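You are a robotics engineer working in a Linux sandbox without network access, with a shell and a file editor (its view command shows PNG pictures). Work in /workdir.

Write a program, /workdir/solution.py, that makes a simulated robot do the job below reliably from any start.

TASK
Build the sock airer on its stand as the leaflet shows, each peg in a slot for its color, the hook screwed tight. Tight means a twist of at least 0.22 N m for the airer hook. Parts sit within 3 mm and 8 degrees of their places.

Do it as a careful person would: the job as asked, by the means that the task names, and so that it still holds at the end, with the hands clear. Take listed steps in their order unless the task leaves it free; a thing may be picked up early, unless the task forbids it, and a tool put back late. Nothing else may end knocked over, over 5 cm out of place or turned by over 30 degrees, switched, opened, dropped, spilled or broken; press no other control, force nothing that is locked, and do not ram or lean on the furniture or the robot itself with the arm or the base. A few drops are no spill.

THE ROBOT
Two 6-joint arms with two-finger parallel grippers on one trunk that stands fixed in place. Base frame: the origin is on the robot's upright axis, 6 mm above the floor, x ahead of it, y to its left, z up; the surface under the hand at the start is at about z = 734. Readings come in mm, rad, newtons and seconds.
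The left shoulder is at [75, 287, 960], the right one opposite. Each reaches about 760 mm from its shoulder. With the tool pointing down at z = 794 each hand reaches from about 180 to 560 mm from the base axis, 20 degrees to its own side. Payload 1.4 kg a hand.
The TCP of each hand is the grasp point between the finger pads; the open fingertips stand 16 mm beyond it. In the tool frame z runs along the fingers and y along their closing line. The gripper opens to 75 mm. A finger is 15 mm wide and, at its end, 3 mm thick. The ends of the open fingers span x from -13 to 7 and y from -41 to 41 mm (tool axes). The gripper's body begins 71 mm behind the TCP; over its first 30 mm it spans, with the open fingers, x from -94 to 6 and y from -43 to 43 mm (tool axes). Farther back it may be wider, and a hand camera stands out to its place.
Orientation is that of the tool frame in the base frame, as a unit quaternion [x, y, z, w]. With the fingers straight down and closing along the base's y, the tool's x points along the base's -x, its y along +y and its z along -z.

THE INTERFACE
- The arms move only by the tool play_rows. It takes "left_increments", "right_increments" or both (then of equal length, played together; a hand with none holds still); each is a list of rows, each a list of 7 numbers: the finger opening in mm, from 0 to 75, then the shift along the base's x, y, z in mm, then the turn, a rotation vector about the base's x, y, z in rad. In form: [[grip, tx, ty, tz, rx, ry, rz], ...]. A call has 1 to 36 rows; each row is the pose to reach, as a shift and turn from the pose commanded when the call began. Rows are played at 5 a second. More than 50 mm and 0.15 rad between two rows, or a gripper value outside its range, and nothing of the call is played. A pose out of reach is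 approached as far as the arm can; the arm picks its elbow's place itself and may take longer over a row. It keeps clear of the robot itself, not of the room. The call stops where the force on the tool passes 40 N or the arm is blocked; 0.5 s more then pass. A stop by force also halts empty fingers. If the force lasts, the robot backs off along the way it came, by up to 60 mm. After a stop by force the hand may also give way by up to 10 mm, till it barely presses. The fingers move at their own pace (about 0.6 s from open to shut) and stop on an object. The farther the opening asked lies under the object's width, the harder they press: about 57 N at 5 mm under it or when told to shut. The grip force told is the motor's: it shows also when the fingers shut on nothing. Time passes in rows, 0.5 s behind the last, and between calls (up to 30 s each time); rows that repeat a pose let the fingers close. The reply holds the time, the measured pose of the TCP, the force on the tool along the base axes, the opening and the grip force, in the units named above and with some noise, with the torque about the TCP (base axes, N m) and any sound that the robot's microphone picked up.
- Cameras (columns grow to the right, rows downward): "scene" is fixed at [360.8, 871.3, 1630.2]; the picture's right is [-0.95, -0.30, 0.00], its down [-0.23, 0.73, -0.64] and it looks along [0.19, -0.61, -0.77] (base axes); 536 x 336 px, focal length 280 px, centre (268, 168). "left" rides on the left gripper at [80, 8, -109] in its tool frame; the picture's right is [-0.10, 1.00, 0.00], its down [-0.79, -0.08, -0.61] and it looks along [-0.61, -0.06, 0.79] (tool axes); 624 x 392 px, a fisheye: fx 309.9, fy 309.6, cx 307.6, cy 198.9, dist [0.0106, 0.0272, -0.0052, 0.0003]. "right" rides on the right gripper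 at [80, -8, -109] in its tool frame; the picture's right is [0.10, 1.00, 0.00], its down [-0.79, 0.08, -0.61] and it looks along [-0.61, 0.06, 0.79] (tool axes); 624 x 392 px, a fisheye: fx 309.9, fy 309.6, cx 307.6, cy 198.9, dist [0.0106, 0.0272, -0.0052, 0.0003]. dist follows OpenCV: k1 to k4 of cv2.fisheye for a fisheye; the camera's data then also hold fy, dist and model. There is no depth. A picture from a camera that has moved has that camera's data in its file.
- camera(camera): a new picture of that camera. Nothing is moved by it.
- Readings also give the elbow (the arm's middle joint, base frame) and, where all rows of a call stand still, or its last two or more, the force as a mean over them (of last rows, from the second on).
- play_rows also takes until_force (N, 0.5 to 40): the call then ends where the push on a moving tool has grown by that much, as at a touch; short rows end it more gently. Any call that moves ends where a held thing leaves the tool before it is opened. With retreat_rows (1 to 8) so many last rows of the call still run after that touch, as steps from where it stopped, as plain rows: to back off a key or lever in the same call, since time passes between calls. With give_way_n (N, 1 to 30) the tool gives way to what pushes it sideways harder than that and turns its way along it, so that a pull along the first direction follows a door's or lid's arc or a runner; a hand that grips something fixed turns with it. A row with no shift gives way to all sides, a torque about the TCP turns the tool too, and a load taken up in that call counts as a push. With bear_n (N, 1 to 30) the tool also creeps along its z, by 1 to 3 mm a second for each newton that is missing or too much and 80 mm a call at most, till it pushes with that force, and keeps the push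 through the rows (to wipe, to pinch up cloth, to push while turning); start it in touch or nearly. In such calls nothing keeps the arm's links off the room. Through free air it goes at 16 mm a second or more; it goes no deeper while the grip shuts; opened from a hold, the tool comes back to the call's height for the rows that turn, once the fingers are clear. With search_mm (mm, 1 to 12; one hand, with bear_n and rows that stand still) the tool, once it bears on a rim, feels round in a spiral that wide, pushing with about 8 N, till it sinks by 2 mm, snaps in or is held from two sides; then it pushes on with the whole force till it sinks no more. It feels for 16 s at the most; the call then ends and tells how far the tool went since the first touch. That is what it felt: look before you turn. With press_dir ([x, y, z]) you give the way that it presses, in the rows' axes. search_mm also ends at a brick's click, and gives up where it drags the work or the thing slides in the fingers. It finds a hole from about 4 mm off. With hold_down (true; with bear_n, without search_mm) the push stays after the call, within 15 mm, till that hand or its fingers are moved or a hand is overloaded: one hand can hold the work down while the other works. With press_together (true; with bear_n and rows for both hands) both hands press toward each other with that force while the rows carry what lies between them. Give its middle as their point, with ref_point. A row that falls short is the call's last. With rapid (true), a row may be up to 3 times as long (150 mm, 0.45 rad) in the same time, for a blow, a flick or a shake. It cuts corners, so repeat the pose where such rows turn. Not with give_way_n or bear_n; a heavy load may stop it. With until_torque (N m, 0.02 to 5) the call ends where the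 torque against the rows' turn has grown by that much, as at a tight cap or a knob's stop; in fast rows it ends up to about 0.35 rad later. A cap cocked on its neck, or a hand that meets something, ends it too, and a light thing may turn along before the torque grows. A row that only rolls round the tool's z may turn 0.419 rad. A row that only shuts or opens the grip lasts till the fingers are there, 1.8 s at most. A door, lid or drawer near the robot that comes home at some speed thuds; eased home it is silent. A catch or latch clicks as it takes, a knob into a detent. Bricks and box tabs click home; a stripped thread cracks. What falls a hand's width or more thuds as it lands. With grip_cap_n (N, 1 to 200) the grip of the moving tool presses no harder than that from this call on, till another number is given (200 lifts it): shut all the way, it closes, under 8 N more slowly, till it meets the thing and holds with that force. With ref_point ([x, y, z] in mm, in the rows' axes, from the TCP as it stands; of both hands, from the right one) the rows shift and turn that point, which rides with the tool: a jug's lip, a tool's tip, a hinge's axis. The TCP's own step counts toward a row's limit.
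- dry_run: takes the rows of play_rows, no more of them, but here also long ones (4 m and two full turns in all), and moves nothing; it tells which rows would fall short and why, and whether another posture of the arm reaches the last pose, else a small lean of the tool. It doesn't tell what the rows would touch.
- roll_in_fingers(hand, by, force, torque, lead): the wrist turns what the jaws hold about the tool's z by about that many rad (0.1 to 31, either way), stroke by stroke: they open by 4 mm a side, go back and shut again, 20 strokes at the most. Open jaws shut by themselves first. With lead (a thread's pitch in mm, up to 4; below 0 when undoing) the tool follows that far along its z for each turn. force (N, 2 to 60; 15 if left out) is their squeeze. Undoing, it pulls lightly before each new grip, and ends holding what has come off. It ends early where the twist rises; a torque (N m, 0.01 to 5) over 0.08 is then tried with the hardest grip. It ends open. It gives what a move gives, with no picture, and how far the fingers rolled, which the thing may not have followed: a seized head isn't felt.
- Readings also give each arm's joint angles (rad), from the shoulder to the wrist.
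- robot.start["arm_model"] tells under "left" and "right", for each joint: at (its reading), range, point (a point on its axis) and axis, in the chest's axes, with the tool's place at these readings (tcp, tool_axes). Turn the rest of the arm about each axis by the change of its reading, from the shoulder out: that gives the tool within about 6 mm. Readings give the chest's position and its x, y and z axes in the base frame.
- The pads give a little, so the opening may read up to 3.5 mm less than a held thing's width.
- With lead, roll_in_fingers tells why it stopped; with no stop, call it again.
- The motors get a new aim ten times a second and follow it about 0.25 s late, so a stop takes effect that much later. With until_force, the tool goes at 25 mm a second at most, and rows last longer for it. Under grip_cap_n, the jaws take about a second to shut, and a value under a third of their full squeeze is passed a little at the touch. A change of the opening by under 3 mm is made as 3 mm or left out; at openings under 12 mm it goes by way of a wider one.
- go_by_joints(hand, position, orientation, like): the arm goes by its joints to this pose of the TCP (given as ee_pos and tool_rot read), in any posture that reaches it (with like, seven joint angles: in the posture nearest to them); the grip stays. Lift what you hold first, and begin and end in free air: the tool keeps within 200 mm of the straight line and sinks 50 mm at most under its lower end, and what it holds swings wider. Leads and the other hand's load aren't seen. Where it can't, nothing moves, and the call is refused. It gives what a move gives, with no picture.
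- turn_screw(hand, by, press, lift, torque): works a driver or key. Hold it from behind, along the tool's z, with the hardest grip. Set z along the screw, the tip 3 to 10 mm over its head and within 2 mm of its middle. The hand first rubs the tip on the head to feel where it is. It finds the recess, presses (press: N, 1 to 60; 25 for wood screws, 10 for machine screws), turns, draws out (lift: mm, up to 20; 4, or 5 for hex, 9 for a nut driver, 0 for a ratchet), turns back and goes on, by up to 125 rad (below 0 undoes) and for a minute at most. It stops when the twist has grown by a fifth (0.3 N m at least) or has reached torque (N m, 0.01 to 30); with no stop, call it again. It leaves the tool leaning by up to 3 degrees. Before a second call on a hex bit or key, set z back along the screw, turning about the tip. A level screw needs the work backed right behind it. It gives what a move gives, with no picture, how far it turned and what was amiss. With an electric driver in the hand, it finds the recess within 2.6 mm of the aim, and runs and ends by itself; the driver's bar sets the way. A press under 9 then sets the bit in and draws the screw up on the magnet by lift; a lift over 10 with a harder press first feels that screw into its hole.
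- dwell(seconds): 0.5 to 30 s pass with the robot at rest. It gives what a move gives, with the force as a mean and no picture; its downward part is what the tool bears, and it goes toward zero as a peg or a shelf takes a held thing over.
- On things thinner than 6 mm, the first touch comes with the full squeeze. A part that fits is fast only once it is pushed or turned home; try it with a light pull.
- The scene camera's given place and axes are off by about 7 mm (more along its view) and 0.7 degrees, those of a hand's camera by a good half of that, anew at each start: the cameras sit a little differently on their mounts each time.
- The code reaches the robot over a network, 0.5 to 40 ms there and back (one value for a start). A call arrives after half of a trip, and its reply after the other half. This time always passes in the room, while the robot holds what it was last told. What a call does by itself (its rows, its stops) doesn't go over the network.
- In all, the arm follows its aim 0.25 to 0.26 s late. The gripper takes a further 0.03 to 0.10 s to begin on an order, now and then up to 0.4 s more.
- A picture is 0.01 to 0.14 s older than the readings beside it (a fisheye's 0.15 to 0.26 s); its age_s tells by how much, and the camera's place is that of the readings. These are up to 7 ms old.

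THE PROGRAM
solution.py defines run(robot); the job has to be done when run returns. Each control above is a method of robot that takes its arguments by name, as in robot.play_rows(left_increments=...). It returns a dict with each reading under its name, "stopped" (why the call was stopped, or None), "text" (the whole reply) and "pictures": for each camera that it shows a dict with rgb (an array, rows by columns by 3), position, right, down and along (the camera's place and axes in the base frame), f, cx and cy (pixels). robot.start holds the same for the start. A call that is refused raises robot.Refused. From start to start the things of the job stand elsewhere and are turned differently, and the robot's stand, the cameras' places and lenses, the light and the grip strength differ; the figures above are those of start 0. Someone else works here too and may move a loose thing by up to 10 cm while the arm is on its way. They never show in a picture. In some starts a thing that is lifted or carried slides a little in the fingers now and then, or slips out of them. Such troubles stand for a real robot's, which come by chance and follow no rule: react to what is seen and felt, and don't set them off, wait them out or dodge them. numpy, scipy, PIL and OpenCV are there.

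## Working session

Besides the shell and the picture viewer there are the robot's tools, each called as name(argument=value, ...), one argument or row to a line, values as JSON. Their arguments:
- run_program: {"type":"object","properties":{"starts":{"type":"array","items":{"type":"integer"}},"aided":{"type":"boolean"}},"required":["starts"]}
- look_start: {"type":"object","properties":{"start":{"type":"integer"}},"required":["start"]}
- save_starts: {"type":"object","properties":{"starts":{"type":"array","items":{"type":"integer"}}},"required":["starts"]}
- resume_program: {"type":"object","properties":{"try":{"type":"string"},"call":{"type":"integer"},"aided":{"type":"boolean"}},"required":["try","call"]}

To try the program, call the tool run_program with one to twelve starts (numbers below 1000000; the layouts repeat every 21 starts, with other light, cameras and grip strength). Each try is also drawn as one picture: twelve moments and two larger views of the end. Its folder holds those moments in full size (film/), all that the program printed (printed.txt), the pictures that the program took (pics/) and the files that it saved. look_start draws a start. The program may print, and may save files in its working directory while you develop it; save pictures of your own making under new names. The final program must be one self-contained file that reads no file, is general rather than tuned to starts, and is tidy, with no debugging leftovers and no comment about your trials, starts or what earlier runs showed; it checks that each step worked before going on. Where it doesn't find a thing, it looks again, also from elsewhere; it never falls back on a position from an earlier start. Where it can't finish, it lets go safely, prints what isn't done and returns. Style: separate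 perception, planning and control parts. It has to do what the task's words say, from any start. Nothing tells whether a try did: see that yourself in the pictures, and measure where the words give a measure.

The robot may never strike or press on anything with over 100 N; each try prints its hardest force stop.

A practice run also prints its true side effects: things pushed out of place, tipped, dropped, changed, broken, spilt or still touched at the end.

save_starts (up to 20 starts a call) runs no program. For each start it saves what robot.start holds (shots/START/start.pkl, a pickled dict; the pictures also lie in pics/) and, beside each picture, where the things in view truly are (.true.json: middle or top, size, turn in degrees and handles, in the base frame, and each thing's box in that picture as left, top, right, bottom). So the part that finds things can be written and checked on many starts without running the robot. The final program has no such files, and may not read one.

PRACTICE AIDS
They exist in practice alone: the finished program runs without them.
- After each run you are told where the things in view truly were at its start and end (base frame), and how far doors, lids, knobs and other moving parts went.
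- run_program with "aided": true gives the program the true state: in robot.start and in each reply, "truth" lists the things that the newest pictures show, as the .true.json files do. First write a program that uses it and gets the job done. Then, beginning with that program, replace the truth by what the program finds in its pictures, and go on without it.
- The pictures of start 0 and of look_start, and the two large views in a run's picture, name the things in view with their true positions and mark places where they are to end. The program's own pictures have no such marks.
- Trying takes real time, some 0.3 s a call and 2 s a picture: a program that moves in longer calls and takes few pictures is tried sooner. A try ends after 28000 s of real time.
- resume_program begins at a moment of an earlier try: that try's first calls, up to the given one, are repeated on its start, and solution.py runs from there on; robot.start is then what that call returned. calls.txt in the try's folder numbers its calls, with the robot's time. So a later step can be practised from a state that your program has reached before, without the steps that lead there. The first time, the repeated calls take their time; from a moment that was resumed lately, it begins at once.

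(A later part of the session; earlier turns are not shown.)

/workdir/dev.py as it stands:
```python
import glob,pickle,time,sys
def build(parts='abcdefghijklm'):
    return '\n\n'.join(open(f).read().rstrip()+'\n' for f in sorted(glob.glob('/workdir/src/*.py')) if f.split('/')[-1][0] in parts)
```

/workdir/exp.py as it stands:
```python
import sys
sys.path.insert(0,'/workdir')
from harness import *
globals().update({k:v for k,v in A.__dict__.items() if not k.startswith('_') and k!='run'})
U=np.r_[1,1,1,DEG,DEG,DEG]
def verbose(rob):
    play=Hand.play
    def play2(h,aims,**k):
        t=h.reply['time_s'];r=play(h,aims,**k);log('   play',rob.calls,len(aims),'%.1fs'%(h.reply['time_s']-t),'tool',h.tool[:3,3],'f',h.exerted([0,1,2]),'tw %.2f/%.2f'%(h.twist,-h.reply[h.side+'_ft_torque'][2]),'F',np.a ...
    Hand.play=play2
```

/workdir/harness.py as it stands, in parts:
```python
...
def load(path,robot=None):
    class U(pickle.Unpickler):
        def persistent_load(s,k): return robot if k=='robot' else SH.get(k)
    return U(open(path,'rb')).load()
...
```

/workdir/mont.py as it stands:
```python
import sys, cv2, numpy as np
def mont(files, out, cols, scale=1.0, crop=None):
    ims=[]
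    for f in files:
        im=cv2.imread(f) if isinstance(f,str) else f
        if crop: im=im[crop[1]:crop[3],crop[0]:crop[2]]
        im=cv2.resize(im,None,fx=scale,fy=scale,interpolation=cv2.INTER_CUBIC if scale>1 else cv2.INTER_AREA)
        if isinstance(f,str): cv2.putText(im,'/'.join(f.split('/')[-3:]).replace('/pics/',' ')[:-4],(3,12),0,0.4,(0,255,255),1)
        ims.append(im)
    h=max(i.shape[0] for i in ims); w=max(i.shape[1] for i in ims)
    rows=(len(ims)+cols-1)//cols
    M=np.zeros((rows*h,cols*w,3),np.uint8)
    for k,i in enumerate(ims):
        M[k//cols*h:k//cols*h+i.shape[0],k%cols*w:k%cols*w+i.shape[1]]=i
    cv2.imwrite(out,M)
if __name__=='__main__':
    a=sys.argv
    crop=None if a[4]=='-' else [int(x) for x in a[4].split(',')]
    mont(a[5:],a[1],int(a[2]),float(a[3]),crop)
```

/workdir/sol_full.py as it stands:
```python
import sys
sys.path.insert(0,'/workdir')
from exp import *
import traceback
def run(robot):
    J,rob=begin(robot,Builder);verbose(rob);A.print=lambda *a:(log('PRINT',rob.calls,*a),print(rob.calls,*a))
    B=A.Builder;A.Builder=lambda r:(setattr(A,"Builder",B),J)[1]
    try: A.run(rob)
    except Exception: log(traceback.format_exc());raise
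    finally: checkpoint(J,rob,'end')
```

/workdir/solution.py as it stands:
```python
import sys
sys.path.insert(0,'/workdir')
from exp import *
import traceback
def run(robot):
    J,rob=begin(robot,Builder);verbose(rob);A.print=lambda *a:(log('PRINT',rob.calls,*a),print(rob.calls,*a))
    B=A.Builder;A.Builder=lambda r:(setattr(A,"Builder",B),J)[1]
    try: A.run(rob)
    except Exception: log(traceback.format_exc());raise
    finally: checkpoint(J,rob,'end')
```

```bash
cd /workdir && python3 -c "
import dev,ast
s=dev.build();ast.parse(s);exec(compile(s,'x','exec'),{});print('ok')" && python3 -c "import pyflakes" ; cp sol_full.py solution.py; rm -rf src_045; cp -r src src_045; df -h /workdir | tail -1; du -sh runs
```

```text
ok
/dev/vda        252G   15G   67G  19% /
14G	runsTraceback (most recent call last):
  File "<string>", line 1, in <module>
    import pyflakes
ModuleNotFoundError: No module named 'pyflakes'
```

run_program(
  starts=[6,8,10,12,15,19,14,2,0,4],
  aided=true,
)

```text
start 6: the program ran to its end; ended at 1953 s after 1052 calls; force stops 0; side effects: none; picture: runs/045_start6/film.png
truly, at the start (base frame, mm): airer spine middle [469.0, 379.0, 770.0], turned -173.0 degrees; cross bar middle [438.0, 463.0, 754.0], turned -7.0 degrees; cross bar middle [596.0, 526.0, 754.0], turned 168.0 degrees; cross bar middle [531.0, 620.0, 754.0], turned 169.0 degrees; cover strip middle [684.0, -192.0, 753.0], turned 17.0 degrees; red hanging peg middle [444.0, -174.0, 788.0], turned -95.0 degrees; red hanging peg middle [356.0, -115.0, 788.0], turned -95.0 degrees; yellow hanging peg middle [313.0, -61.0, 788.0], turned -95.0 degrees; yellow hanging peg middle [305.0, -161.0, 788.0], turned -95.0 degrees; yellow hanging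 peg middle [347.0, -216.0, 788.0], turned -95.0 degrees; yellow hanging peg middle [406.0, -69.0, 788.0], turned -95.0 degrees; yellow hanging peg middle [398.0, -170.0, 788.0], turned -95.0 degrees; yellow hanging peg middle [440.0, -224.0, 788.0], turned -95.0 degrees; blue hanging peg middle [309.0, -111.0, 788.0], turned -95.0 degrees; blue hanging peg middle [300.0, -212.0, 788.0], turned -95.0 degrees; blue hanging peg middle [360.0, -65.0, 788.0], turned -95.0 degrees
truly, at the end (base frame, mm): airer spine middle [484.0, 174.0, 840.0], turned -95.0 degrees; cross bar middle [484.0, 174.0, 837.0], turned -6.0 degrees; cross bar middle [476.0, 81.0, 837.0], turned 173.0 degrees; cross bar middle [493.0, 267.0, 837.0], turned 174.0 degrees; cover strip middle [484.0, 174.0, 847.0], turned 85.0 degrees; red hanging peg middle [498.0, 312.0, 810.0], turned -94.0 degrees; red hanging peg middle [471.0, 37.0, 810.0], turned -95.0 degrees; yellow hanging peg middle [550.0, 260.0, 822.0], turned -6.0 degrees; yellow hanging peg middle [541.0, 168.0, 821.0], turned -6.0 degrees; yellow hanging peg middle [429.0, 179.0, 821.0], turned -5.0 degrees; yellow hanging peg middle [533.0, 74.0, 822.0], turned -7.0 degrees; yellow hanging peg middle [438.0, 273.0, 821.0], turned -6.0 degrees; yellow hanging peg middle [421.0, 88.0, 821.0], turned 173.0 degrees; blue hanging peg middle [591.0, 163.0, 821.0], turned -5.0 degrees; blue hanging peg middle [601.0, 255.0, 821.0], turned -6.0 degrees; blue hanging peg middle [378.0, 185.0, 822.0], turned -7.0 degrees
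59 Done: looking round
87 Done: clearing the site
100 Trying again: the spine slipped out of the fingers
143 Done: the spine on the stand
236 Done: the cross bars
272 Done: the cover strip
495 Done: the hook screwed tight
709 Done: the yellow pegs
761 Trying again: the peg slipped out of the fingers
972 Done: the blue pegs
1037 Done: the red pegs
1051 Done: every peg seen in its slot

start 8: the program ran to its end; ended at 1799 s after 969 calls; force stops 0; side effects: none; picture: runs/045_start8/film.png
truly, at the start (base frame, mm): airer spine middle [586.0, 422.0, 755.0], turned 12.0 degrees; cross bar middle [503.0, 279.0, 739.0], turned 13.0 degrees; cross bar middle [571.0, 523.0, 739.0], turned -6.0 degrees; cross bar middle [638.0, 614.0, 739.0], turned -164.0 degrees; cover strip middle [570.0, -211.0, 738.0], turned -105.0 degrees; red hanging peg middle [474.0, -186.0, 773.0], turned -97.0 degrees; red hanging peg middle [388.0, -126.0, 773.0], turned -97.0 degrees; yellow hanging peg middle [348.0, -71.0, 773.0], turned -97.0 degrees; yellow hanging peg middle [337.0, -170.0, 773.0], turned -97.0 degrees; yellow hanging peg middle [377.0, -225.0, 773.0], turned -97.0 degrees; yellow hanging peg middle [440.0, -82.0, 773.0], turned -97.0 degrees; yellow hanging peg middle [428.0, -181.0, 773.0], turned -97.0 degrees; yellow hanging peg middle [469.0, -236.0, 773.0], turned -97.0 degrees; blue hanging peg middle [342.0, -120.0, 773.0], turned -97.0 degrees; blue hanging peg middle [331.0, -220.0, 773.0], turned -97.0 degrees; blue hanging peg middle [394.0, -76.0, 773.0], turned -97.0 degrees
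truly, at the end (base frame, mm): airer spine middle [525.0, 160.0, 824.0], turned -97.0 degrees; cross bar middle [537.0, 252.0, 821.0], turned -6.0 degrees; cross bar middle [525.0, 160.0, 821.0], turned -7.0 degrees; cross bar middle [515.0, 68.0, 821.0], turned 174.0 degrees; cover strip middle [525.0, 160.0, 831.0], turned -97.0 degrees; red hanging peg middle [509.0, 24.0, 794.0], turned -94.0 degrees; yellow hanging peg middle [581.0, 153.0, 806.0], turned -7.0 degrees; yellow hanging peg middle [592.0, 247.0, 806.0], turned -6.0 degrees; yellow hanging peg middle [482.0, 257.0, 805.0], turned -6.0 degrees; yellow hanging peg middle [570.0, 62.0, 806.0], turned -6.0 degrees; yellow hanging peg middle [470.0, 167.0, 805.0], turned -7.0 degrees; yellow hanging peg middle [459.0, 74.0, 805.0], turned 175.0 degrees; blue hanging peg middle [621.0, 56.0, 805.0], turned -7.0 degrees; blue hanging peg middle [631.0, 147.0, 805.0], turned -7.0 degrees; blue hanging peg middle [420.0, 174.0, 805.0], turned -7.0 degrees; blue hanging peg middle [643.0, 241.0, 805.0], turned -6.0 degrees
59 Done: looking round
62 Trying again: the hook is not where it was
128 Done: clearing the site
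155 Done: the spine on the stand
241 Done: the cross bars
271 Done: the cover strip
421 Done: the hook screwed tight
632 Done: the yellow pegs
883 Done: the blue pegs
955 Done: the red pegs
968 Done: every peg seen in its slot

start 10: the program ran to its end; ended at 1900 s after 1076 calls; force stops 0; side effects: none; picture: runs/045_start10/film.png
truly, at the start (base frame, mm): airer spine middle [458.0, 428.0, 761.0], turned 176.0 degrees; cross bar middle [506.0, 522.0, 744.0], turned -16.0 degrees; cross bar middle [418.0, 381.0, 744.0], turned 176.0 degrees; cross bar middle [459.0, 666.0, 744.0], turned -22.0 degrees; cover strip middle [625.0, -210.0, 743.0], turned 84.0 degrees; red hanging peg middle [452.0, -170.0, 779.0], turned -93.0 degrees; red hanging peg middle [361.0, -114.0, 779.0], turned -93.0 degrees; yellow hanging peg middle [317.0, -60.0, 779.0], turned -93.0 degrees; yellow hanging peg middle [311.0, -162.0, 779.0], turned -93.0 degrees; yellow hanging peg middle [355.0, -215.0, 779.0], turned -93.0 degrees; yellow hanging peg middle [411.0, -66.0, 779.0], turned -93.0 degrees; yellow hanging peg middle [405.0, -168.0, 779.0], turned -93.0 degrees; yellow hanging peg middle [449.0, -221.0, 779.0], turned -93.0 degrees; blue hanging peg middle [314.0, -111.0, 779.0], turned -93.0 degrees; blue hanging peg middle [308.0, -213.0, 779.0], turned -93.0 degrees; blue hanging peg middle [364.0, -63.0, 779.0], turned -93.0 degrees
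truly, at the end (base frame, mm): airer spine middle [482.0, 178.0, 831.0], turned -94.0 degrees; cross bar middle [482.0, 179.0, 828.0], turned -4.0 degrees; cross bar middle [489.0, 273.0, 828.0], turned 178.0 degrees; cross bar middle [476.0, 84.0, 828.0], turned -3.0 degrees; cover strip middle [482.0, 179.0, 838.0], turned 86.0 degrees; red hanging peg middle [492.0, 318.0, 801.0], turned -94.0 degrees; red hanging peg middle [473.0, 40.0, 802.0], turned -92.0 degrees; yellow hanging peg middle [546.0, 271.0, 812.0], turned -2.0 degrees; yellow hanging peg middle [533.0, 81.0, 813.0], turned -3.0 degrees; yellow hanging peg middle [420.0, 87.0, 813.0], turned 177.0 degrees; yellow hanging peg middle [539.0, 175.0, 812.0], turned -4.0 degrees; yellow hanging peg middle [426.0, 184.0, 813.0], turned -4.0 degrees; yellow hanging peg middle [433.0, 275.0, 813.0], turned -2.0 degrees; blue hanging peg middle [598.0, 269.0, 812.0], turned -2.0 degrees; blue hanging peg middle [374.0, 187.0, 812.0], turned -4.0 degrees; blue hanging peg middle [590.0, 171.0, 812.0], turned -5.0 degrees
59 Done: looking round
133 Done: clearing the site
149 Trying again: the fingers did not get round the spine
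204 Done: the spine on the stand
304 Done: the cross bars
339 Done: the cover strip
504 Done: the hook screwed tight
760 Done: the yellow pegs
975 Done: the blue pegs
1062 Done: the red pegs
1075 Done: every peg seen in its slot

start 12: the program ran to its end; ended at 1915 s after 1070 calls; force stops 0; side effects: none; picture: runs/045_start12/film.png
truly, at the start (base frame, mm): airer spine middle [479.0, 286.0, 754.0], turned 43.0 degrees; cross bar middle [504.0, 443.0, 737.0], turned 5.0 degrees; cross bar middle [562.0, 507.0, 737.0], turned 1.0 degrees; cross bar middle [538.0, 595.0, 737.0], turned -2.0 degrees; cover strip middle [656.0, -176.0, 736.0], turned -121.0 degrees; red hanging peg middle [534.0, -206.0, 773.0], turned -89.0 degrees; red hanging peg middle [437.0, -155.0, 773.0], turned -89.0 degrees; yellow hanging peg middle [388.0, -103.0, 773.0], turned -89.0 degrees; yellow hanging peg middle [389.0, -208.0, 773.0], turned -89.0 degrees; yellow hanging peg middle [438.0, -259.0, 773.0], turned -89.0 degrees; yellow hanging peg middle [486.0, -206.0, 773.0], turned -89.0 degrees; yellow hanging peg middle [535.0, -258.0, 773.0], turned -89.0 degrees; blue hanging peg middle [389.0, -155.0, 773.0], turned -89.0 degrees; blue hanging peg middle [390.0, -260.0, 773.0], turned -89.0 degrees; blue hanging peg middle [436.0, -103.0, 773.0], turned -89.0 degrees; blue hanging peg middle [438.0, -207.0, 773.0], turned -89.0 degrees
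truly, at the end (base frame, mm): airer spine middle [537.0, 145.0, 826.0], turned -89.0 degrees; cross bar middle [536.0, 242.0, 823.0], turned -2.0 degrees; cross bar middle [537.0, 49.0, 823.0], turned 3.0 degrees; cross bar middle [537.0, 145.0, 823.0], turned -1.0 degrees; cover strip middle [537.0, 145.0, 834.0], turned 91.0 degrees; red hanging peg middle [535.0, 288.0, 795.0], turned -89.0 degrees; red hanging peg middle [538.0, 3.0, 795.0], turned -89.0 degrees; yellow hanging peg middle [596.0, 144.0, 807.0], turned -2.0 degrees; yellow hanging peg middle [594.0, 240.0, 807.0], turned -2.0 degrees; yellow hanging peg middle [478.0, 244.0, 807.0], turned -2.0 degrees; yellow hanging peg middle [595.0, 52.0, 807.0], turned 3.0 degrees; yellow hanging peg middle [479.0, 146.0, 807.0], turned -1.0 degrees; yellow hanging peg middle [479.0, 46.0, 807.0], turned -176.0 degrees; blue hanging peg middle [648.0, 144.0, 807.0], turned 0.0 degrees; blue hanging peg middle [427.0, 43.0, 807.0], turned 6.0 degrees; blue hanging peg middle [647.0, 238.0, 807.0], turned -1.0 degrees
60 Done: looking round
116 Done: clearing the site
143 Done: the spine on the stand
245 Done: the cross bars
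305 Done: the cover strip
476 Done: the hook screwed tight
731 Done: the yellow pegs
953 Done: the blue pegs
1056 Done: the red pegs
1069 Done: every peg seen in its slot

start 15: the program ran to its end; ended at 1918 s after 1015 calls; force stops 0; side effects: none; picture: runs/045_start15/film.png
truly, at the start (base frame, mm): airer spine middle [578.0, -7.0, 767.0], turned 106.0 degrees; cross bar middle [389.0, 77.0, 751.0], turned -101.0 degrees; cross bar middle [446.0, 391.0, 751.0], turned -16.0 degrees; cross bar middle [492.0, 490.0, 751.0], turned 178.0 degrees; cover strip middle [546.0, -287.0, 750.0], turned 78.0 degrees; red hanging peg middle [440.0, -307.0, 786.0], turned -93.0 degrees; red hanging peg middle [349.0, -251.0, 786.0], turned -93.0 degrees; yellow hanging peg middle [305.0, -198.0, 786.0], turned -93.0 degrees; yellow hanging peg middle [300.0, -299.0, 786.0], turned -93.0 degrees; yellow hanging peg middle [344.0, -352.0, 786.0], turned -93.0 degrees; yellow hanging peg middle [399.0, -203.0, 786.0], turned -93.0 degrees; yellow hanging peg middle [393.0, -304.0, 786.0], turned -93.0 degrees; yellow hanging peg middle [437.0, -357.0, 786.0], turned -93.0 degrees; blue hanging peg middle [303.0, -248.0, 786.0], turned -93.0 degrees; blue hanging peg middle [297.0, -349.0, 786.0], turned -93.0 degrees; blue hanging peg middle [352.0, -200.0, 786.0], turned -93.0 degrees
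truly, at the end (base frame, mm): airer spine middle [469.0, 42.0, 838.0], turned 87.0 degrees; cross bar middle [468.0, 42.0, 834.0], turned -4.0 degrees; cross bar middle [474.0, 136.0, 834.0], turned -4.0 degrees; cross bar middle [464.0, -51.0, 834.0], turned 176.0 degrees; cover strip middle [469.0, 42.0, 845.0], turned 87.0 degrees; red hanging peg middle [462.0, -96.0, 807.0], turned -93.0 degrees; red hanging peg middle [476.0, 180.0, 808.0], turned -92.0 degrees; yellow hanging peg middle [525.0, 38.0, 819.0], turned -4.0 degrees; yellow hanging peg middle [531.0, 132.0, 819.0], turned -5.0 degrees; yellow hanging peg middle [411.0, 45.0, 819.0], turned -4.0 degrees; yellow hanging peg middle [407.0, -47.0, 819.0], turned 175.0 degrees; yellow hanging peg middle [418.0, 140.0, 819.0], turned -5.0 degrees; yellow hanging peg middle [520.0, -56.0, 819.0], turned -5.0 degrees; blue hanging peg middle [582.0, 128.0, 819.0], turned -5.0 degrees; blue hanging peg middle [360.0, 48.0, 819.0], turned 176.0 degrees; blue hanging peg middle [576.0, 35.0, 819.0], turned -4.0 degrees
60 Done: looking round
109 Done: clearing the site
148 Done: the spine on the stand
242 Done: the cross bars
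274 Done: the cover strip
462 Done: the hook screwed tight
685 Done: the yellow pegs
932 Done: the blue pegs
999 Done: the red pegs
1014 Done: every peg seen in its slot

start 19: the program ran to its end; ended at 1896 s after 1063 calls; force stops 0; side effects: none; picture: runs/045_start19/film.png
truly, at the start (base frame, mm): airer spine middle [526.0, 247.0, 767.0], turned -8.0 degrees; cross bar middle [509.0, 332.0, 749.0], turned 5.0 degrees; cross bar middle [565.0, 166.0, 749.0], turned 178.0 degrees; cross bar middle [509.0, 486.0, 749.0], turned -18.0 degrees; cover strip middle [655.0, -293.0, 748.0], turned 169.0 degrees; red hanging peg middle [491.0, -335.0, 787.0], turned -93.0 degrees; red hanging peg middle [392.0, -275.0, 787.0], turned -93.0 degrees; yellow hanging peg middle [343.0, -217.0, 787.0], turned -93.0 degrees; yellow hanging peg middle [338.0, -328.0, 787.0], turned -93.0 degrees; yellow hanging peg middle [386.0, -386.0, 787.0], turned -93.0 degrees; yellow hanging peg middle [445.0, -222.0, 787.0], turned -93.0 degrees; yellow hanging peg middle [440.0, -333.0, 787.0], turned -93.0 degrees; yellow hanging peg middle [489.0, -391.0, 787.0], turned -93.0 degrees; blue hanging peg middle [340.0, -273.0, 787.0], turned -93.0 degrees; blue hanging peg middle [335.0, -383.0, 787.0], turned -93.0 degrees; blue hanging peg middle [394.0, -220.0, 787.0], turned -93.0 degrees
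truly, at the end (base frame, mm): airer spine middle [511.0, 16.0, 844.0], turned -93.0 degrees; cross bar middle [512.0, 16.0, 840.0], turned -5.0 degrees; cross bar middle [517.0, 119.0, 840.0], turned 179.0 degrees; cross bar middle [506.0, -86.0, 840.0], turned -1.0 degrees; cover strip middle [511.0, 17.0, 852.0], turned -93.0 degrees; red hanging peg middle [502.0, -134.0, 811.0], turned 88.0 degrees; red hanging peg middle [520.0, 168.0, 811.0], turned -92.0 degrees; yellow hanging peg middle [579.0, 118.0, 823.0], turned -1.0 degrees; yellow hanging peg middle [567.0, -87.0, 823.0], turned 0.0 degrees; yellow hanging peg middle [456.0, 120.0, 823.0], turned 0.0 degrees; yellow hanging peg middle [444.0, -84.0, 823.0], turned -1.0 degrees; yellow hanging peg middle [573.0, 11.0, 823.0], turned -3.0 degrees; yellow hanging peg middle [450.0, 22.0, 823.0], turned -3.0 degrees; blue hanging peg middle [634.0, 118.0, 823.0], turned -1.0 degrees; blue hanging peg middle [623.0, -88.0, 823.0], turned 0.0 degrees; blue hanging peg middle [399.0, 121.0, 823.0], turned -178.0 degrees
62 Done: looking round
104 Done: clearing the site
133 Done: the spine on the stand
224 Done: the cross bars
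259 Done: the cover strip
445 Done: the hook screwed tight
456 Trying again: the fingers did not get round the peg
542 Trying again: the fingers did not get round the peg
705 Done: the yellow pegs
945 Done: the blue pegs
1048 Done: the red pegs
1062 Done: every peg seen in its slot

start 14: the program ran to its end; ended at 1597 s after 782 calls; force stops 0; side effects: none; picture: runs/045_start14/film.png
truly, at the start (base frame, mm): airer spine middle [572.0, 232.0, 768.0], turned -165.0 degrees; cross bar middle [573.0, 351.0, 750.0], turned -8.0 degrees; cross bar middle [554.0, 486.0, 750.0], turned -1.0 degrees; cross bar middle [660.0, 583.0, 750.0], turned 170.0 degrees; cover strip middle [522.0, -463.0, 749.0], turned -11.0 degrees; red hanging peg middle [569.0, -269.0, 788.0], turned -90.0 degrees; red hanging peg middle [466.0, -213.0, 788.0], turned -90.0 degrees; yellow hanging peg middle [415.0, -157.0, 788.0], turned -90.0 degrees; yellow hanging peg middle [415.0, -268.0, 788.0], turned -90.0 degrees; yellow hanging peg middle [466.0, -324.0, 788.0], turned -90.0 degrees; yellow hanging peg middle [518.0, -158.0, 788.0], turned -90.0 degrees; yellow hanging peg middle [517.0, -268.0, 788.0], turned -90.0 degrees; yellow hanging peg middle [568.0, -324.0, 788.0], turned -90.0 degrees; blue hanging peg middle [415.0, -213.0, 788.0], turned -90.0 degrees; blue hanging peg middle [415.0, -324.0, 788.0], turned -90.0 degrees; blue hanging peg middle [466.0, -158.0, 788.0], turned -90.0 degrees
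truly, at the end (base frame, mm): airer spine middle [572.0, 85.0, 845.0], turned 90.0 degrees; cross bar middle [573.0, 187.0, 841.0], turned 1.0 degrees; cross bar middle [573.0, 85.0, 841.0], turned -1.0 degrees; cross bar middle [572.0, -18.0, 841.0], turned -178.0 degrees; cover strip middle [572.0, 85.0, 852.0], turned 90.0 degrees; red hanging peg middle [569.0, -269.0, 788.0], turned -90.0 degrees; red hanging peg middle [466.0, -213.0, 788.0], turned -90.0 degrees; yellow hanging peg middle [415.0, -157.0, 788.0], turned -90.0 degrees; yellow hanging peg middle [415.0, -268.0, 788.0], turned -90.0 degrees; yellow hanging peg middle [466.0, -324.0, 788.0], turned -90.0 degrees; yellow hanging peg middle [518.0, -158.0, 788.0], turned -90.0 degrees; yellow hanging peg middle [517.0, -268.0, 788.0], turned -90.0 degrees; yellow hanging peg middle [568.0, -324.0, 788.0], turned -90.0 degrees; blue hanging peg middle [415.0, -213.0, 788.0], turned -90.0 degrees; blue hanging peg middle [415.0, -324.0, 788.0], turned -90.0 degrees; blue hanging peg middle [466.0, -158.0, 788.0], turned -90.0 degrees
63 Done: looking round
116 Trying again: the fingers did not get round the hook
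119 Trying again: the hook is not where it was
389 Done: clearing the site
425 Done: the spine on the stand
430 Trying again: the cross bar is not where it was
558 Done: the cross bars
739 Done: the cover strip
781 Not done, as no hand gets at the hook: the hook screwed tight, the yellow pegs, the blue pegs, the red pegs, every peg seen in its slot

start 2: the program ran to its end; ended at 1821 s after 1070 calls; force stops 0; side effects: none; picture: runs/045_start2/film.png
truly, at the start (base frame, mm): airer spine middle [392.0, 339.0, 757.0], turned -15.0 degrees; cross bar middle [425.0, 442.0, 741.0], turned 0.0 degrees; cross bar middle [531.0, 505.0, 741.0], turned -174.0 degrees; cross bar middle [502.0, 675.0, 741.0], turned 33.0 degrees; cover strip middle [736.0, -73.0, 740.0], turned 8.0 degrees; red hanging peg middle [444.0, -194.0, 776.0], turned -87.0 degrees; red hanging peg middle [346.0, -148.0, 776.0], turned -87.0 degrees; yellow hanging peg middle [295.0, -98.0, 776.0], turned -87.0 degrees; yellow hanging peg middle [301.0, -202.0, 776.0], turned -87.0 degrees; yellow hanging peg middle [351.0, -251.0, 776.0], turned -87.0 degrees; yellow hanging peg middle [391.0, -94.0, 776.0], turned -87.0 degrees; yellow hanging peg middle [396.0, -197.0, 776.0], turned -87.0 degrees; yellow hanging peg middle [447.0, -246.0, 776.0], turned -87.0 degrees; blue hanging peg middle [298.0, -150.0, 776.0], turned -87.0 degrees; blue hanging peg middle [303.0, -253.0, 776.0], turned -87.0 degrees; blue hanging peg middle [343.0, -96.0, 776.0], turned -87.0 degrees
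truly, at the end (base frame, mm): airer spine middle [434.0, 157.0, 829.0], turned -87.0 degrees; cross bar middle [435.0, 157.0, 826.0], turned 3.0 degrees; cross bar middle [429.0, 253.0, 826.0], turned -176.0 degrees; cross bar middle [440.0, 62.0, 826.0], turned 4.0 degrees; cover strip middle [434.0, 157.0, 836.0], turned 93.0 degrees; red hanging peg middle [442.0, 16.0, 799.0], turned -85.0 degrees; red hanging peg middle [426.0, 298.0, 798.0], turned -86.0 degrees; yellow hanging peg middle [486.0, 257.0, 810.0], turned 4.0 degrees; yellow hanging peg middle [498.0, 66.0, 810.0], turned 5.0 degrees; yellow hanging peg middle [371.0, 247.0, 811.0], turned 4.0 degrees; yellow hanging peg middle [493.0, 160.0, 810.0], turned 2.0 degrees; yellow hanging peg middle [378.0, 156.0, 811.0], turned 3.0 degrees; yellow hanging peg middle [383.0, 57.0, 810.0], turned 5.0 degrees; blue hanging peg middle [539.0, 261.0, 810.0], turned 4.0 degrees; blue hanging peg middle [331.0, 53.0, 810.0], turned 6.0 degrees; blue hanging peg middle [545.0, 163.0, 810.0], turned 3.0 degrees
59 Done: looking round
111 Done: clearing the site
151 Done: the spine on the stand
256 Done: the cross bars
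297 Done: the cover strip
469 Done: the hook screwed tight
690 Done: the yellow pegs
978 Done: the blue pegs
1053 Done: the red pegs
1069 Done: every peg seen in its slot

start 0: the program ran to its end; ended at 2412 s after 1273 calls; force stops 0; side effects: none; picture: runs/045_start0/film.png
truly, at the start (base frame, mm): airer spine middle [574.0, 265.0, 758.0], turned -25.0 degrees; cross bar middle [584.0, 619.0, 740.0], turned -18.0 degrees; cross bar middle [648.0, 400.0, 740.0], turned 9.0 degrees; cross bar middle [593.0, 510.0, 740.0], turned 5.0 degrees; cover strip middle [648.0, 19.0, 739.0], turned -120.0 degrees; red hanging peg middle [539.0, -239.0, 777.0], turned -96.0 degrees; red hanging peg middle [446.0, -176.0, 777.0], turned -96.0 degrees; yellow hanging peg middle [402.0, -117.0, 777.0], turned -96.0 degrees; yellow hanging peg middle [391.0, -224.0, 777.0], turned -96.0 degrees; yellow hanging peg middle [435.0, -282.0, 777.0], turned -96.0 degrees; yellow hanging peg middle [501.0, -127.0, 777.0], turned -96.0 degrees; yellow hanging peg middle [490.0, -234.0, 777.0], turned -96.0 degrees; yellow hanging peg middle [533.0, -293.0, 777.0], turned -96.0 degrees; blue hanging peg middle [396.0, -170.0, 777.0], turned -96.0 degrees; blue hanging peg middle [385.0, -277.0, 777.0], turned -96.0 degrees; blue hanging peg middle [451.0, -122.0, 777.0], turned -96.0 degrees
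truly, at the end (base frame, mm): airer spine middle [580.0, 111.0, 832.0], turned 84.0 degrees; cross bar middle [570.0, 12.0, 829.0], turned -6.0 degrees; cross bar middle [590.0, 210.0, 829.0], turned -5.0 degrees; cross bar middle [580.0, 111.0, 829.0], turned -7.0 degrees; cover strip middle [580.0, 111.0, 840.0], turned -96.0 degrees; red hanging peg middle [566.0, -35.0, 800.0], turned -93.0 degrees; red hanging peg middle [596.0, 258.0, 800.0], turned -95.0 degrees; yellow hanging peg middle [639.0, 104.0, 812.0], turned -7.0 degrees; yellow hanging peg middle [650.0, 204.0, 813.0], turned -5.0 degrees; yellow hanging peg middle [629.0, 6.0, 812.0], turned 175.0 degrees; yellow hanging peg middle [531.0, 215.0, 812.0], turned -5.0 degrees; yellow hanging peg middle [521.0, 117.0, 812.0], turned 175.0 degrees; yellow hanging peg middle [510.0, 17.0, 812.0], turned 177.0 degrees; blue hanging peg middle [693.0, 98.0, 812.0], turned -7.0 degrees; blue hanging peg middle [457.0, 23.0, 812.0], turned 176.0 degrees; blue hanging peg middle [467.0, 124.0, 812.0], turned -7.0 degrees
59 Done: looking round
110 Done: clearing the site
162 Done: the spine on the stand
239 Trying again: the cross bar slipped out of the fingers
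277 Done: the cross bars
312 Done: the cover strip
561 Done: the hook screwed tight
846 Trying again: the peg is not where it was
896 Done: the yellow pegs
1182 Done: the blue pegs
1258 Done: the red pegs
1272 Done: every peg seen in its slot

start 4: the program ran to its end; ended at 1817 s after 985 calls; force stops 0; side effects: none; picture: runs/045_start4/film.png
truly, at the start (base frame, mm): airer spine middle [405.0, 313.0, 765.0], turned -150.0 degrees; cross bar middle [380.0, 506.0, 746.0], turned 176.0 degrees; cross bar middle [422.0, 670.0, 746.0], turned 180.0 degrees; cross bar middle [348.0, 576.0, 746.0], turned 6.0 degrees; cover strip middle [525.0, -213.0, 745.0], turned 100.0 degrees; red hanging peg middle [471.0, -183.0, 786.0], turned -84.0 degrees; red hanging peg middle [357.0, -137.0, 786.0], turned -84.0 degrees; yellow hanging peg middle [297.0, -84.0, 786.0], turned -84.0 degrees; yellow hanging peg middle [310.0, -201.0, 786.0], turned -84.0 degrees; yellow hanging peg middle [370.0, -253.0, 786.0], turned -84.0 degrees; yellow hanging peg middle [404.0, -73.0, 786.0], turned -84.0 degrees; yellow hanging peg middle [417.0, -189.0, 786.0], turned -84.0 degrees; yellow hanging peg middle [477.0, -241.0, 786.0], turned -84.0 degrees; blue hanging peg middle [303.0, -142.0, 786.0], turned -84.0 degrees; blue hanging peg middle [316.0, -259.0, 786.0], turned -84.0 degrees; blue hanging peg middle [351.0, -78.0, 786.0], turned -84.0 degrees
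truly, at the end (base frame, mm): airer spine middle [431.0, 169.0, 846.0], turned 97.0 degrees; cross bar middle [430.0, 169.0, 842.0], turned -173.0 degrees; cross bar middle [444.0, 61.0, 842.0], turned -171.0 degrees; cross bar middle [419.0, 277.0, 842.0], turned 7.0 degrees; cover strip middle [431.0, 168.0, 854.0], turned 97.0 degrees; red hanging peg middle [450.0, 10.0, 811.0], turned -84.0 degrees; red hanging peg middle [412.0, 327.0, 811.0], turned -83.0 degrees; yellow hanging peg middle [483.0, 285.0, 824.0], turned 7.0 degrees; yellow hanging peg middle [508.0, 72.0, 824.0], turned 8.0 degrees; yellow hanging peg middle [355.0, 268.0, 824.0], turned 7.0 degrees; yellow hanging peg middle [495.0, 176.0, 824.0], turned 6.0 degrees; yellow hanging peg middle [366.0, 162.0, 824.0], turned 6.0 degrees; yellow hanging peg middle [379.0, 51.0, 824.0], turned 8.0 degrees; blue hanging peg middle [542.0, 293.0, 824.0], turned 7.0 degrees; blue hanging peg middle [295.0, 261.0, 824.0], turned 6.0 degrees; blue hanging peg middle [567.0, 80.0, 824.0], turned 8.0 degrees
60 Done: looking round
83 Done: clearing the site
116 Done: the spine on the stand
213 Done: the cross bars
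253 Done: the cover strip
415 Done: the hook screwed tight
633 Done: the yellow pegs
894 Done: the blue pegs
970 Done: the red pegs
984 Done: every peg seen in its slot
```

```bash
cd /workdir && cat t71.py && cat dbg.py && python3 t71.py 045_start12 045_start19 && python3 - <<'E'
from dbg import *
import glob
f=sorted(glob.glob('runs/045_start12/dbg/*.pkl'))[-1]
W,arm,post,pic=load(f)
t=pic['truth']
print(type(t), t.keys() if isinstance(t,dict) else len(t))
T=t['things'] if isinstance(t,dict) else t
for x in T:
    if 'peg' not in x['name']: print(x)
print([x for x in T if 'peg' in x['name']][0])
E
```

```text
"""dataset of frame pegs with true pride"""
from dbg import *
out=[]
for run in sys.argv[1:]:
    lines=open(f'runs/{run}/log.txt').read().split('\n');on=False;ns=[];last=None
    for l in lines:
        if 'hook screwed tight' in l and 'Done' in l: on=True
        if l.startswith('  look'): last=int(l.split()[1])
        if on and l.startswith('seat'): ns.append((last,'confirm'))
    looks=[int(l.split()[1]) for l in lines if l.startswith('  look')]
    if any('Done: every' in l for l in lines): ns+=[(n,'final') for n in looks[-6:]]
    for n,kind in ns:
        if run=='043_start9' and n>550: break
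        W,arm,post,pic=load(f'runs/{run}/dbg/{n:04d}.pkl');T=pic['truth'];T=T.get('things',[]) if isinstance(T,dict) else T
        if not T: continue
        tool=W.tool(arm)
        for bi,b in enumerate(W.bodies):
            if b.name=='cross bar': slots=[(s*x,BAR_HEIGHT,c) for s in(-1,1) for x,c in((INNER_SLOT,YELLOW),(OUTER_SLOT,BLUE))]
            elif b.name=='spine': slots=[(s*END_SLOT,SPINE_HEIGHT,RED) for s in(-1,1)]
            else: continue
            for x,z,c in slots:
                p=W.placed(b,pose((x,0,z)))[:3,3]
                if kind=='confirm' and norm(apply(tool,Z*12)[:2]-p[:2])>22: continue
                t=[t for t in T if 'hanging peg' in t['name'] and norm(np.array(t['centre'][:2])-p[:2])<20]
                sp=[t for t in T if 'spine' in t['name']]
                if not t: continue
                out.append(dict(run=run,n=n,kind=kind,bi=bi,slot=(x,0,z),colour=c,z=t[0]['centre'][2],tilt=t[0].get('tilt'),scale=W.scale))
for run in sys.argv[1:]:
    R=[o for o in out if o['run']==run]
    for red in (0,1):
        zs=[o['z'] for o in R if (o['colour']==RED)==red]
        for o in R:
            if (o['colour']==RED)==red: o['pride']=o['z']-np.mean([z for z in zs if z<min(zs)+1.5])
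pickle.dump(out,open('prides.pkl','wb'))
print(len(out),[(o['run'][4:],o['n'],round(o['pride'],1),o['tilt']) for o in out if o['pride']>1.4])
from harness import *
globals().update({k:v for k,v in A.__dict__.items() if not k.startswith('_') and k!='run'})
from mont import mont
U=np.r_[1,1,1,DEG,DEG,DEG]
def snap(run,n):
    W,arm,post,pic=load((glob.glob(f'/workdir/runs/{run}/dbg/{n:04d}.pkl')+glob.glob(f'/workdir/runs/{run}*/dbg/{n:04d}.pkl'))[0])
    return W,View(arm,post,Picture(pic,arm.mount(),post.gap)),pic['rgb']
def resid(W,v,rgb,box,zoom=4,gain=6):
    im=cv2.resize(rgb[...,::-1],None,fx=zoom,fy=zoom,interpolation=cv2.INTER_CUBIC);c=W.camera(v);sol={b:W.solid(b) for b in W.bodies}
    for b in W.bodies:
        e=v.picture.find_edges(v.picture.predict_edges(c,sol[b],sol.values()),2.5)
        if not len(e.point): continue
        m=W.residuals(v,b,e)[0];p0=e.pixel-m[:,None]*e.normal
        for p,n,r in zip(p0,e.normal,m):
            P=lambda x:tuple((((x+0.5)*zoom-0.5)*8).astype(int))
            cv2.line(im,P(p),P(p+n*r*gain),(0,0,255),1,cv2.LINE_AA,3);cv2.circle(im,P(p),10,(255,0,0),-1,cv2.LINE_AA,3)
    return im[box[1]*zoom:box[3]*zoom,box[0]*zoom:box[2]*zoom]
import json
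def views_of(run,a=0,b=10**9):
    J,_=load(f'/workdir/runs/{run}/ck_end.pkl');W=J.world;out=[]
    for f in sorted(glob.glob(f'/workdir/runs/{run}/pics/*.json')):
        n,side=os.path.basename(f)[:-5].split('_')[:2]
        if side=='scene' or not a<=int(n)<=b: continue
        c=json.load(open(f));c['rgb']=cv2.imread(f[:-4]+'png')[...,::-1];arm=W.arms[side]
        t=pose(c['position'],Rotation.from_matrix(np.array([c['right'],c['down'],c['along']]).T).as_matrix())
        v=View(arm,Posture(arm.ik(t@inv(arm.camera_mount)),np.zeros(6),75),Picture(c,arm.mount(),75));v.rgb=c['rgb'];v.n=int(n);out.append(v)
    return J,W,out
155 [('start19', 734, np.float64(39.0), 3), ('start19', 786, np.float64(16.0), 3)]
<class 'list'> 16
{'name': 'airer spine', 'centre': [537.0, 145.0, 826.0], 'size': [324.0, 27.0, 45.0], 'yaw': -89.0, 'tilt': 0, 'foot_top_z': [804.0, 849.0]}
{'name': 'cross bar', 'centre': [536.0, 242.0, 823.0], 'size': [260.0, 27.0, 12.0], 'yaw': -2.0, 'tilt': 0, 'foot_top_z': [817.0, 829.0]}
{'name': 'cross bar', 'centre': [537.0, 49.0, 823.0], 'size': [260.0, 27.0, 12.0], 'yaw': 3.0, 'tilt': 0, 'foot_top_z': [817.0, 829.0]}
{'name': 'cross bar', 'centre': [537.0, 145.0, 823.0], 'size': [260.0, 27.0, 12.0], 'yaw': -1.0, 'tilt': 0, 'foot_top_z': [817.0, 829.0]}
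{'name': 'cover strip', 'centre': [537.0, 145.0, 834.0], 'size': [220.0, 27.0, 10.0], 'yaw': 91.0, 'tilt': 0, 'foot_top_z': [829.0, 838.0]}
{'name': 'red hanging peg', 'centre': [535.0, 288.0, 795.0], 'size': [21.0, 15.0, 71.0], 'yaw': -89.0, 'tilt': 1, 'foot_top_z': [759.0, 831.0]}
```

```bash
cd /workdir && sed -n 60,175p src/b_shapes.py
```

```text
        for s in (-1, 1):
            self.solid(corners((-half, s * sy, 0), (half, s * side, height)), WOOD)
            for x in slots:
                self.edge((x - sx, s * sy, height), (x + sx, s * sy, height), Z, -s * Y, WOOD, spacing=3.5)
                self.edge((x + s * sx, -sy, height), (x + s * sx, sy, height), Z, -s * X, WOOD, spacing=2.5)

    def hole(self, x, z, radius, material, up=1):
        for out in ring(1, 0):
            self.edges.append([*(radius * out + (x, 0, z)), -out[1], out[0], 0, *(up * Z), *-out, -1.0, material])

    def pin(self, x, bottom, top):
        self.solid(corners((x - PIN_RADIUS, -PIN_RADIUS, bottom), (x + PIN_RADIUS, PIN_RADIUS, top)), STEEL)

    def boxes(self):
        return [(piece.min(0), piece.max(0)) for piece in self.pieces]

    def filling(self, count=250):
        """Points spread through what is made of the first piece's material."""
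        points = np.random.default_rng(0).uniform(self.low, self.high, (20 * count, 3))
        planes = self.planes[self.material == self.material[0]]
        return points[(planes[..., :3] @ points.T + planes[..., 3:] < 0).all(1).any(0)][:count]

    def done(self, *bounds):
        """Bounds are the few boxes that the arms keep clear of."""
        most = max(map(len, self.planes))
        self.planes = np.array([p[np.arange(most) % len(p)] for p in self.planes])
        self.low, self.high = np.vstack(self.pieces).min(0), np.vstack(self.pieces).max(0)
        self.bounds = np.array(bounds or [(self.low, self.high)], float)
        self.material, self.edges = np.array(self.material), np.array(self.edges, float).reshape(-1, 14)
        return self


STRIP_WIDTH, SLOT, PIN_RADIUS = 28.0, (18.0, 12.2), 4.0
BAR_LENGTH, BAR_HEIGHT, INNER_SLOT, OUTER_SLOT = 270.0, 12.0, 60.0, 115.0
SPINE_LENGTH, SPINE_HEIGHT, SPINE_BLOCKS, END_SLOT, NOTCH_PITCH, NOTCH_WIDTH = 336.0, 14.0, 22.0, 148.0, 100.0, 29.4
SIDE_PIN_TOP, STUD_TOP = 36.0, 47.0
COVER_LENGTH, COVER_HEIGHT = 228.0, 10.0
POST_PITCH, POST_TOP, POST_PIN_TOP = 50.0, 75.0, 97.0
RACK_SIZE, RACK_PITCH = (216.0, 200.0, 66.0), (54.0, 50.0)
RACK_PEGS = ((YELLOW, BLUE, YELLOW, BLUE), (BLUE, RED, BLUE, YELLOW), (YELLOW, BLUE, YELLOW, BLUE), (None, None, RED, YELLOW))
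CAP, PEG_NECK, PEG_REACH = (22.0, 16.0, 14.0), 13.7, 61.0
KNOB_RADIUS, KNOB_HEIGHT, KNOB_TOP, WIRE_RADIUS = 15.15, 15.9, 20.7, 2.0
WIRE = np.array([(0, 0, 22), (0, 0, 33)] + [(16 * math.cos(a), 0, 55 + 16 * math.sin(a)) for a in np.linspace(-35, 190, 8) * DEG])


def make_bar():
    shape = Shape()
    shape.slotted_strip(BAR_LENGTH, BAR_HEIGHT, (-OUTER_SLOT, -INNER_SLOT, INNER_SLOT, OUTER_SLOT))
    shape.hole(0, BAR_HEIGHT, 4.5, WOOD)
    return shape.done()


def make_spine():
    shape, side = Shape(), STRIP_WIDTH / 2
    shape.slotted_strip(SPINE_LENGTH, SPINE_HEIGHT, (-END_SLOT, END_SLOT))
    for s in (-1, 1):
        for a, b in ((NOTCH_WIDTH / 2, NOTCH_PITCH - NOTCH_WIDTH / 2), (NOTCH_PITCH + NOTCH_WIDTH / 2, 124)):
            shape.add(corners((s * a, -side, SPINE_HEIGHT), (s * b, side, SPINE_BLOCKS)), WOOD, spacing=6)
        shape.hole(s * POST_PITCH, SPINE_BLOCKS, 4.4, WOOD)
        shape.pin(s * NOTCH_PITCH, SPINE_HEIGHT, SIDE_PIN_TOP)
    shape.pin(0, SPINE_HEIGHT, STUD_TOP)
    return shape.done(((-SPINE_LENGTH / 2, -side, 0), (SPINE_LENGTH / 2, side, SPINE_HEIGHT)),
                      *[box for box in shape.boxes() if box[0][2] == SPINE_HEIGHT])


def make_cover():
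    shape = Shape()
    shape.add(corners((-COVER_LENGTH / 2, -STRIP_WIDTH / 2, 0), (COVER_LENGTH / 2, STRIP_WIDTH / 2, COVER_HEIGHT)), BROWN)
    for x in (-NOTCH_PITCH, 0, NOTCH_PITCH):
        shape.hole(x, COVER_HEIGHT, 4.5, BROWN)
    return shape.done()


def make_stand():
    shape = Shape()
    shape.add(corners((-85, -40, 0), (85, 40, 10)), DARK, 1.0, 7)
    for x in (-POST_PITCH, POST_PITCH):
        shape.add(corners((x - 15, -25, 0), (x + 15, 25, POST_TOP)), DARK, 1.0, 5)
        shape.pin(x, POST_TOP, POST_PIN_TOP)
    return shape.done(*shape.boxes())


def make_rack():
    shape, (x, y, z) = Shape(), np.array(RACK_SIZE) * (0.5, 0.5, 1)
    shape.add(corners((-x, -y, z - 10), (x, y, z)), DARK, spacing=10)
    for s in (-1, 1):
        shape.add(corners((s * x, -y, 0), (s * (x - 8), y, z - 10)), DARK, spacing=14)
    return shape.done()


def make_peg(colour):
    """Its origin is under the cap, where it rests on a slot."""
    shape, (x, y, z) = Shape(), np.array(CAP) * (0.5, 0.5, 1)
    shape.add(corners((-x, -y, 0), (x, y, z)), colour, 2.0, 3.5)
    shape.add(corners((-8.4, -5.6, -PEG_NECK), (8.4, 5.6, 0)), colour)
    for profile in (((8, PEG_NECK), (6.2, 32)), ((6.2, 32), (7.3, 38), (7.3, 51), (3.4, PEG_REACH))):
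        shape.add([(a * half, b * 5, -depth) for half, depth in profile for a in (-1, 1) for b in (-1, 1)], colour)
    return shape.done(shape.boxes()[0], ((-8, -5, -PEG_REACH), (8, 5, 0)))


def make_hook():
    """Its origin is in the knob's open face; the loop lies in the x-z plane."""
    shape = Shape()
    shape.add(np.r_[ring(KNOB_RADIUS, 0), ring(KNOB_RADIUS, KNOB_HEIGHT), ring(10.7, KNOB_TOP)], GREEN, spacing=3.5)
    shape.hole(0, 0, 4.2, GREEN, up=-1)
    blob = WIRE_RADIUS * np.r_[np.eye(3), -np.eye(3)]
    for a, b in zip(WIRE[:-1], WIRE[1:]):
        shape.solid(np.r_[a + blob, b + blob], STEEL)
    loop = [((-x, -1.5, bottom), (x, 1.5, top)) for x, bottom, top in ((7, KNOB_TOP, 72), (12.5, 42, 68), (17, 47, 62))]
    return shape.done(((-12.5, -12.5, 0), (12.5, 12.5, KNOB_TOP)), *loop)


BAR, SPINE, COVER, STAND, RACK, HOOK = make_bar(), make_spine(), make_cover(), make_stand(), make_rack(), make_hook()
PEGS = {colour: make_peg(colour) for colour in (YELLOW, BLUE, RED)}
RACK_SLOTS = [(np.array([(i - 1.5) * RACK_PITCH[0], (j - 1.5) * RACK_PITCH[1], RACK_SIZE[2]]), colour)
              for j, row in enumerate(RACK_PEGS) for i, colour in enumerate(row) if colour]
```

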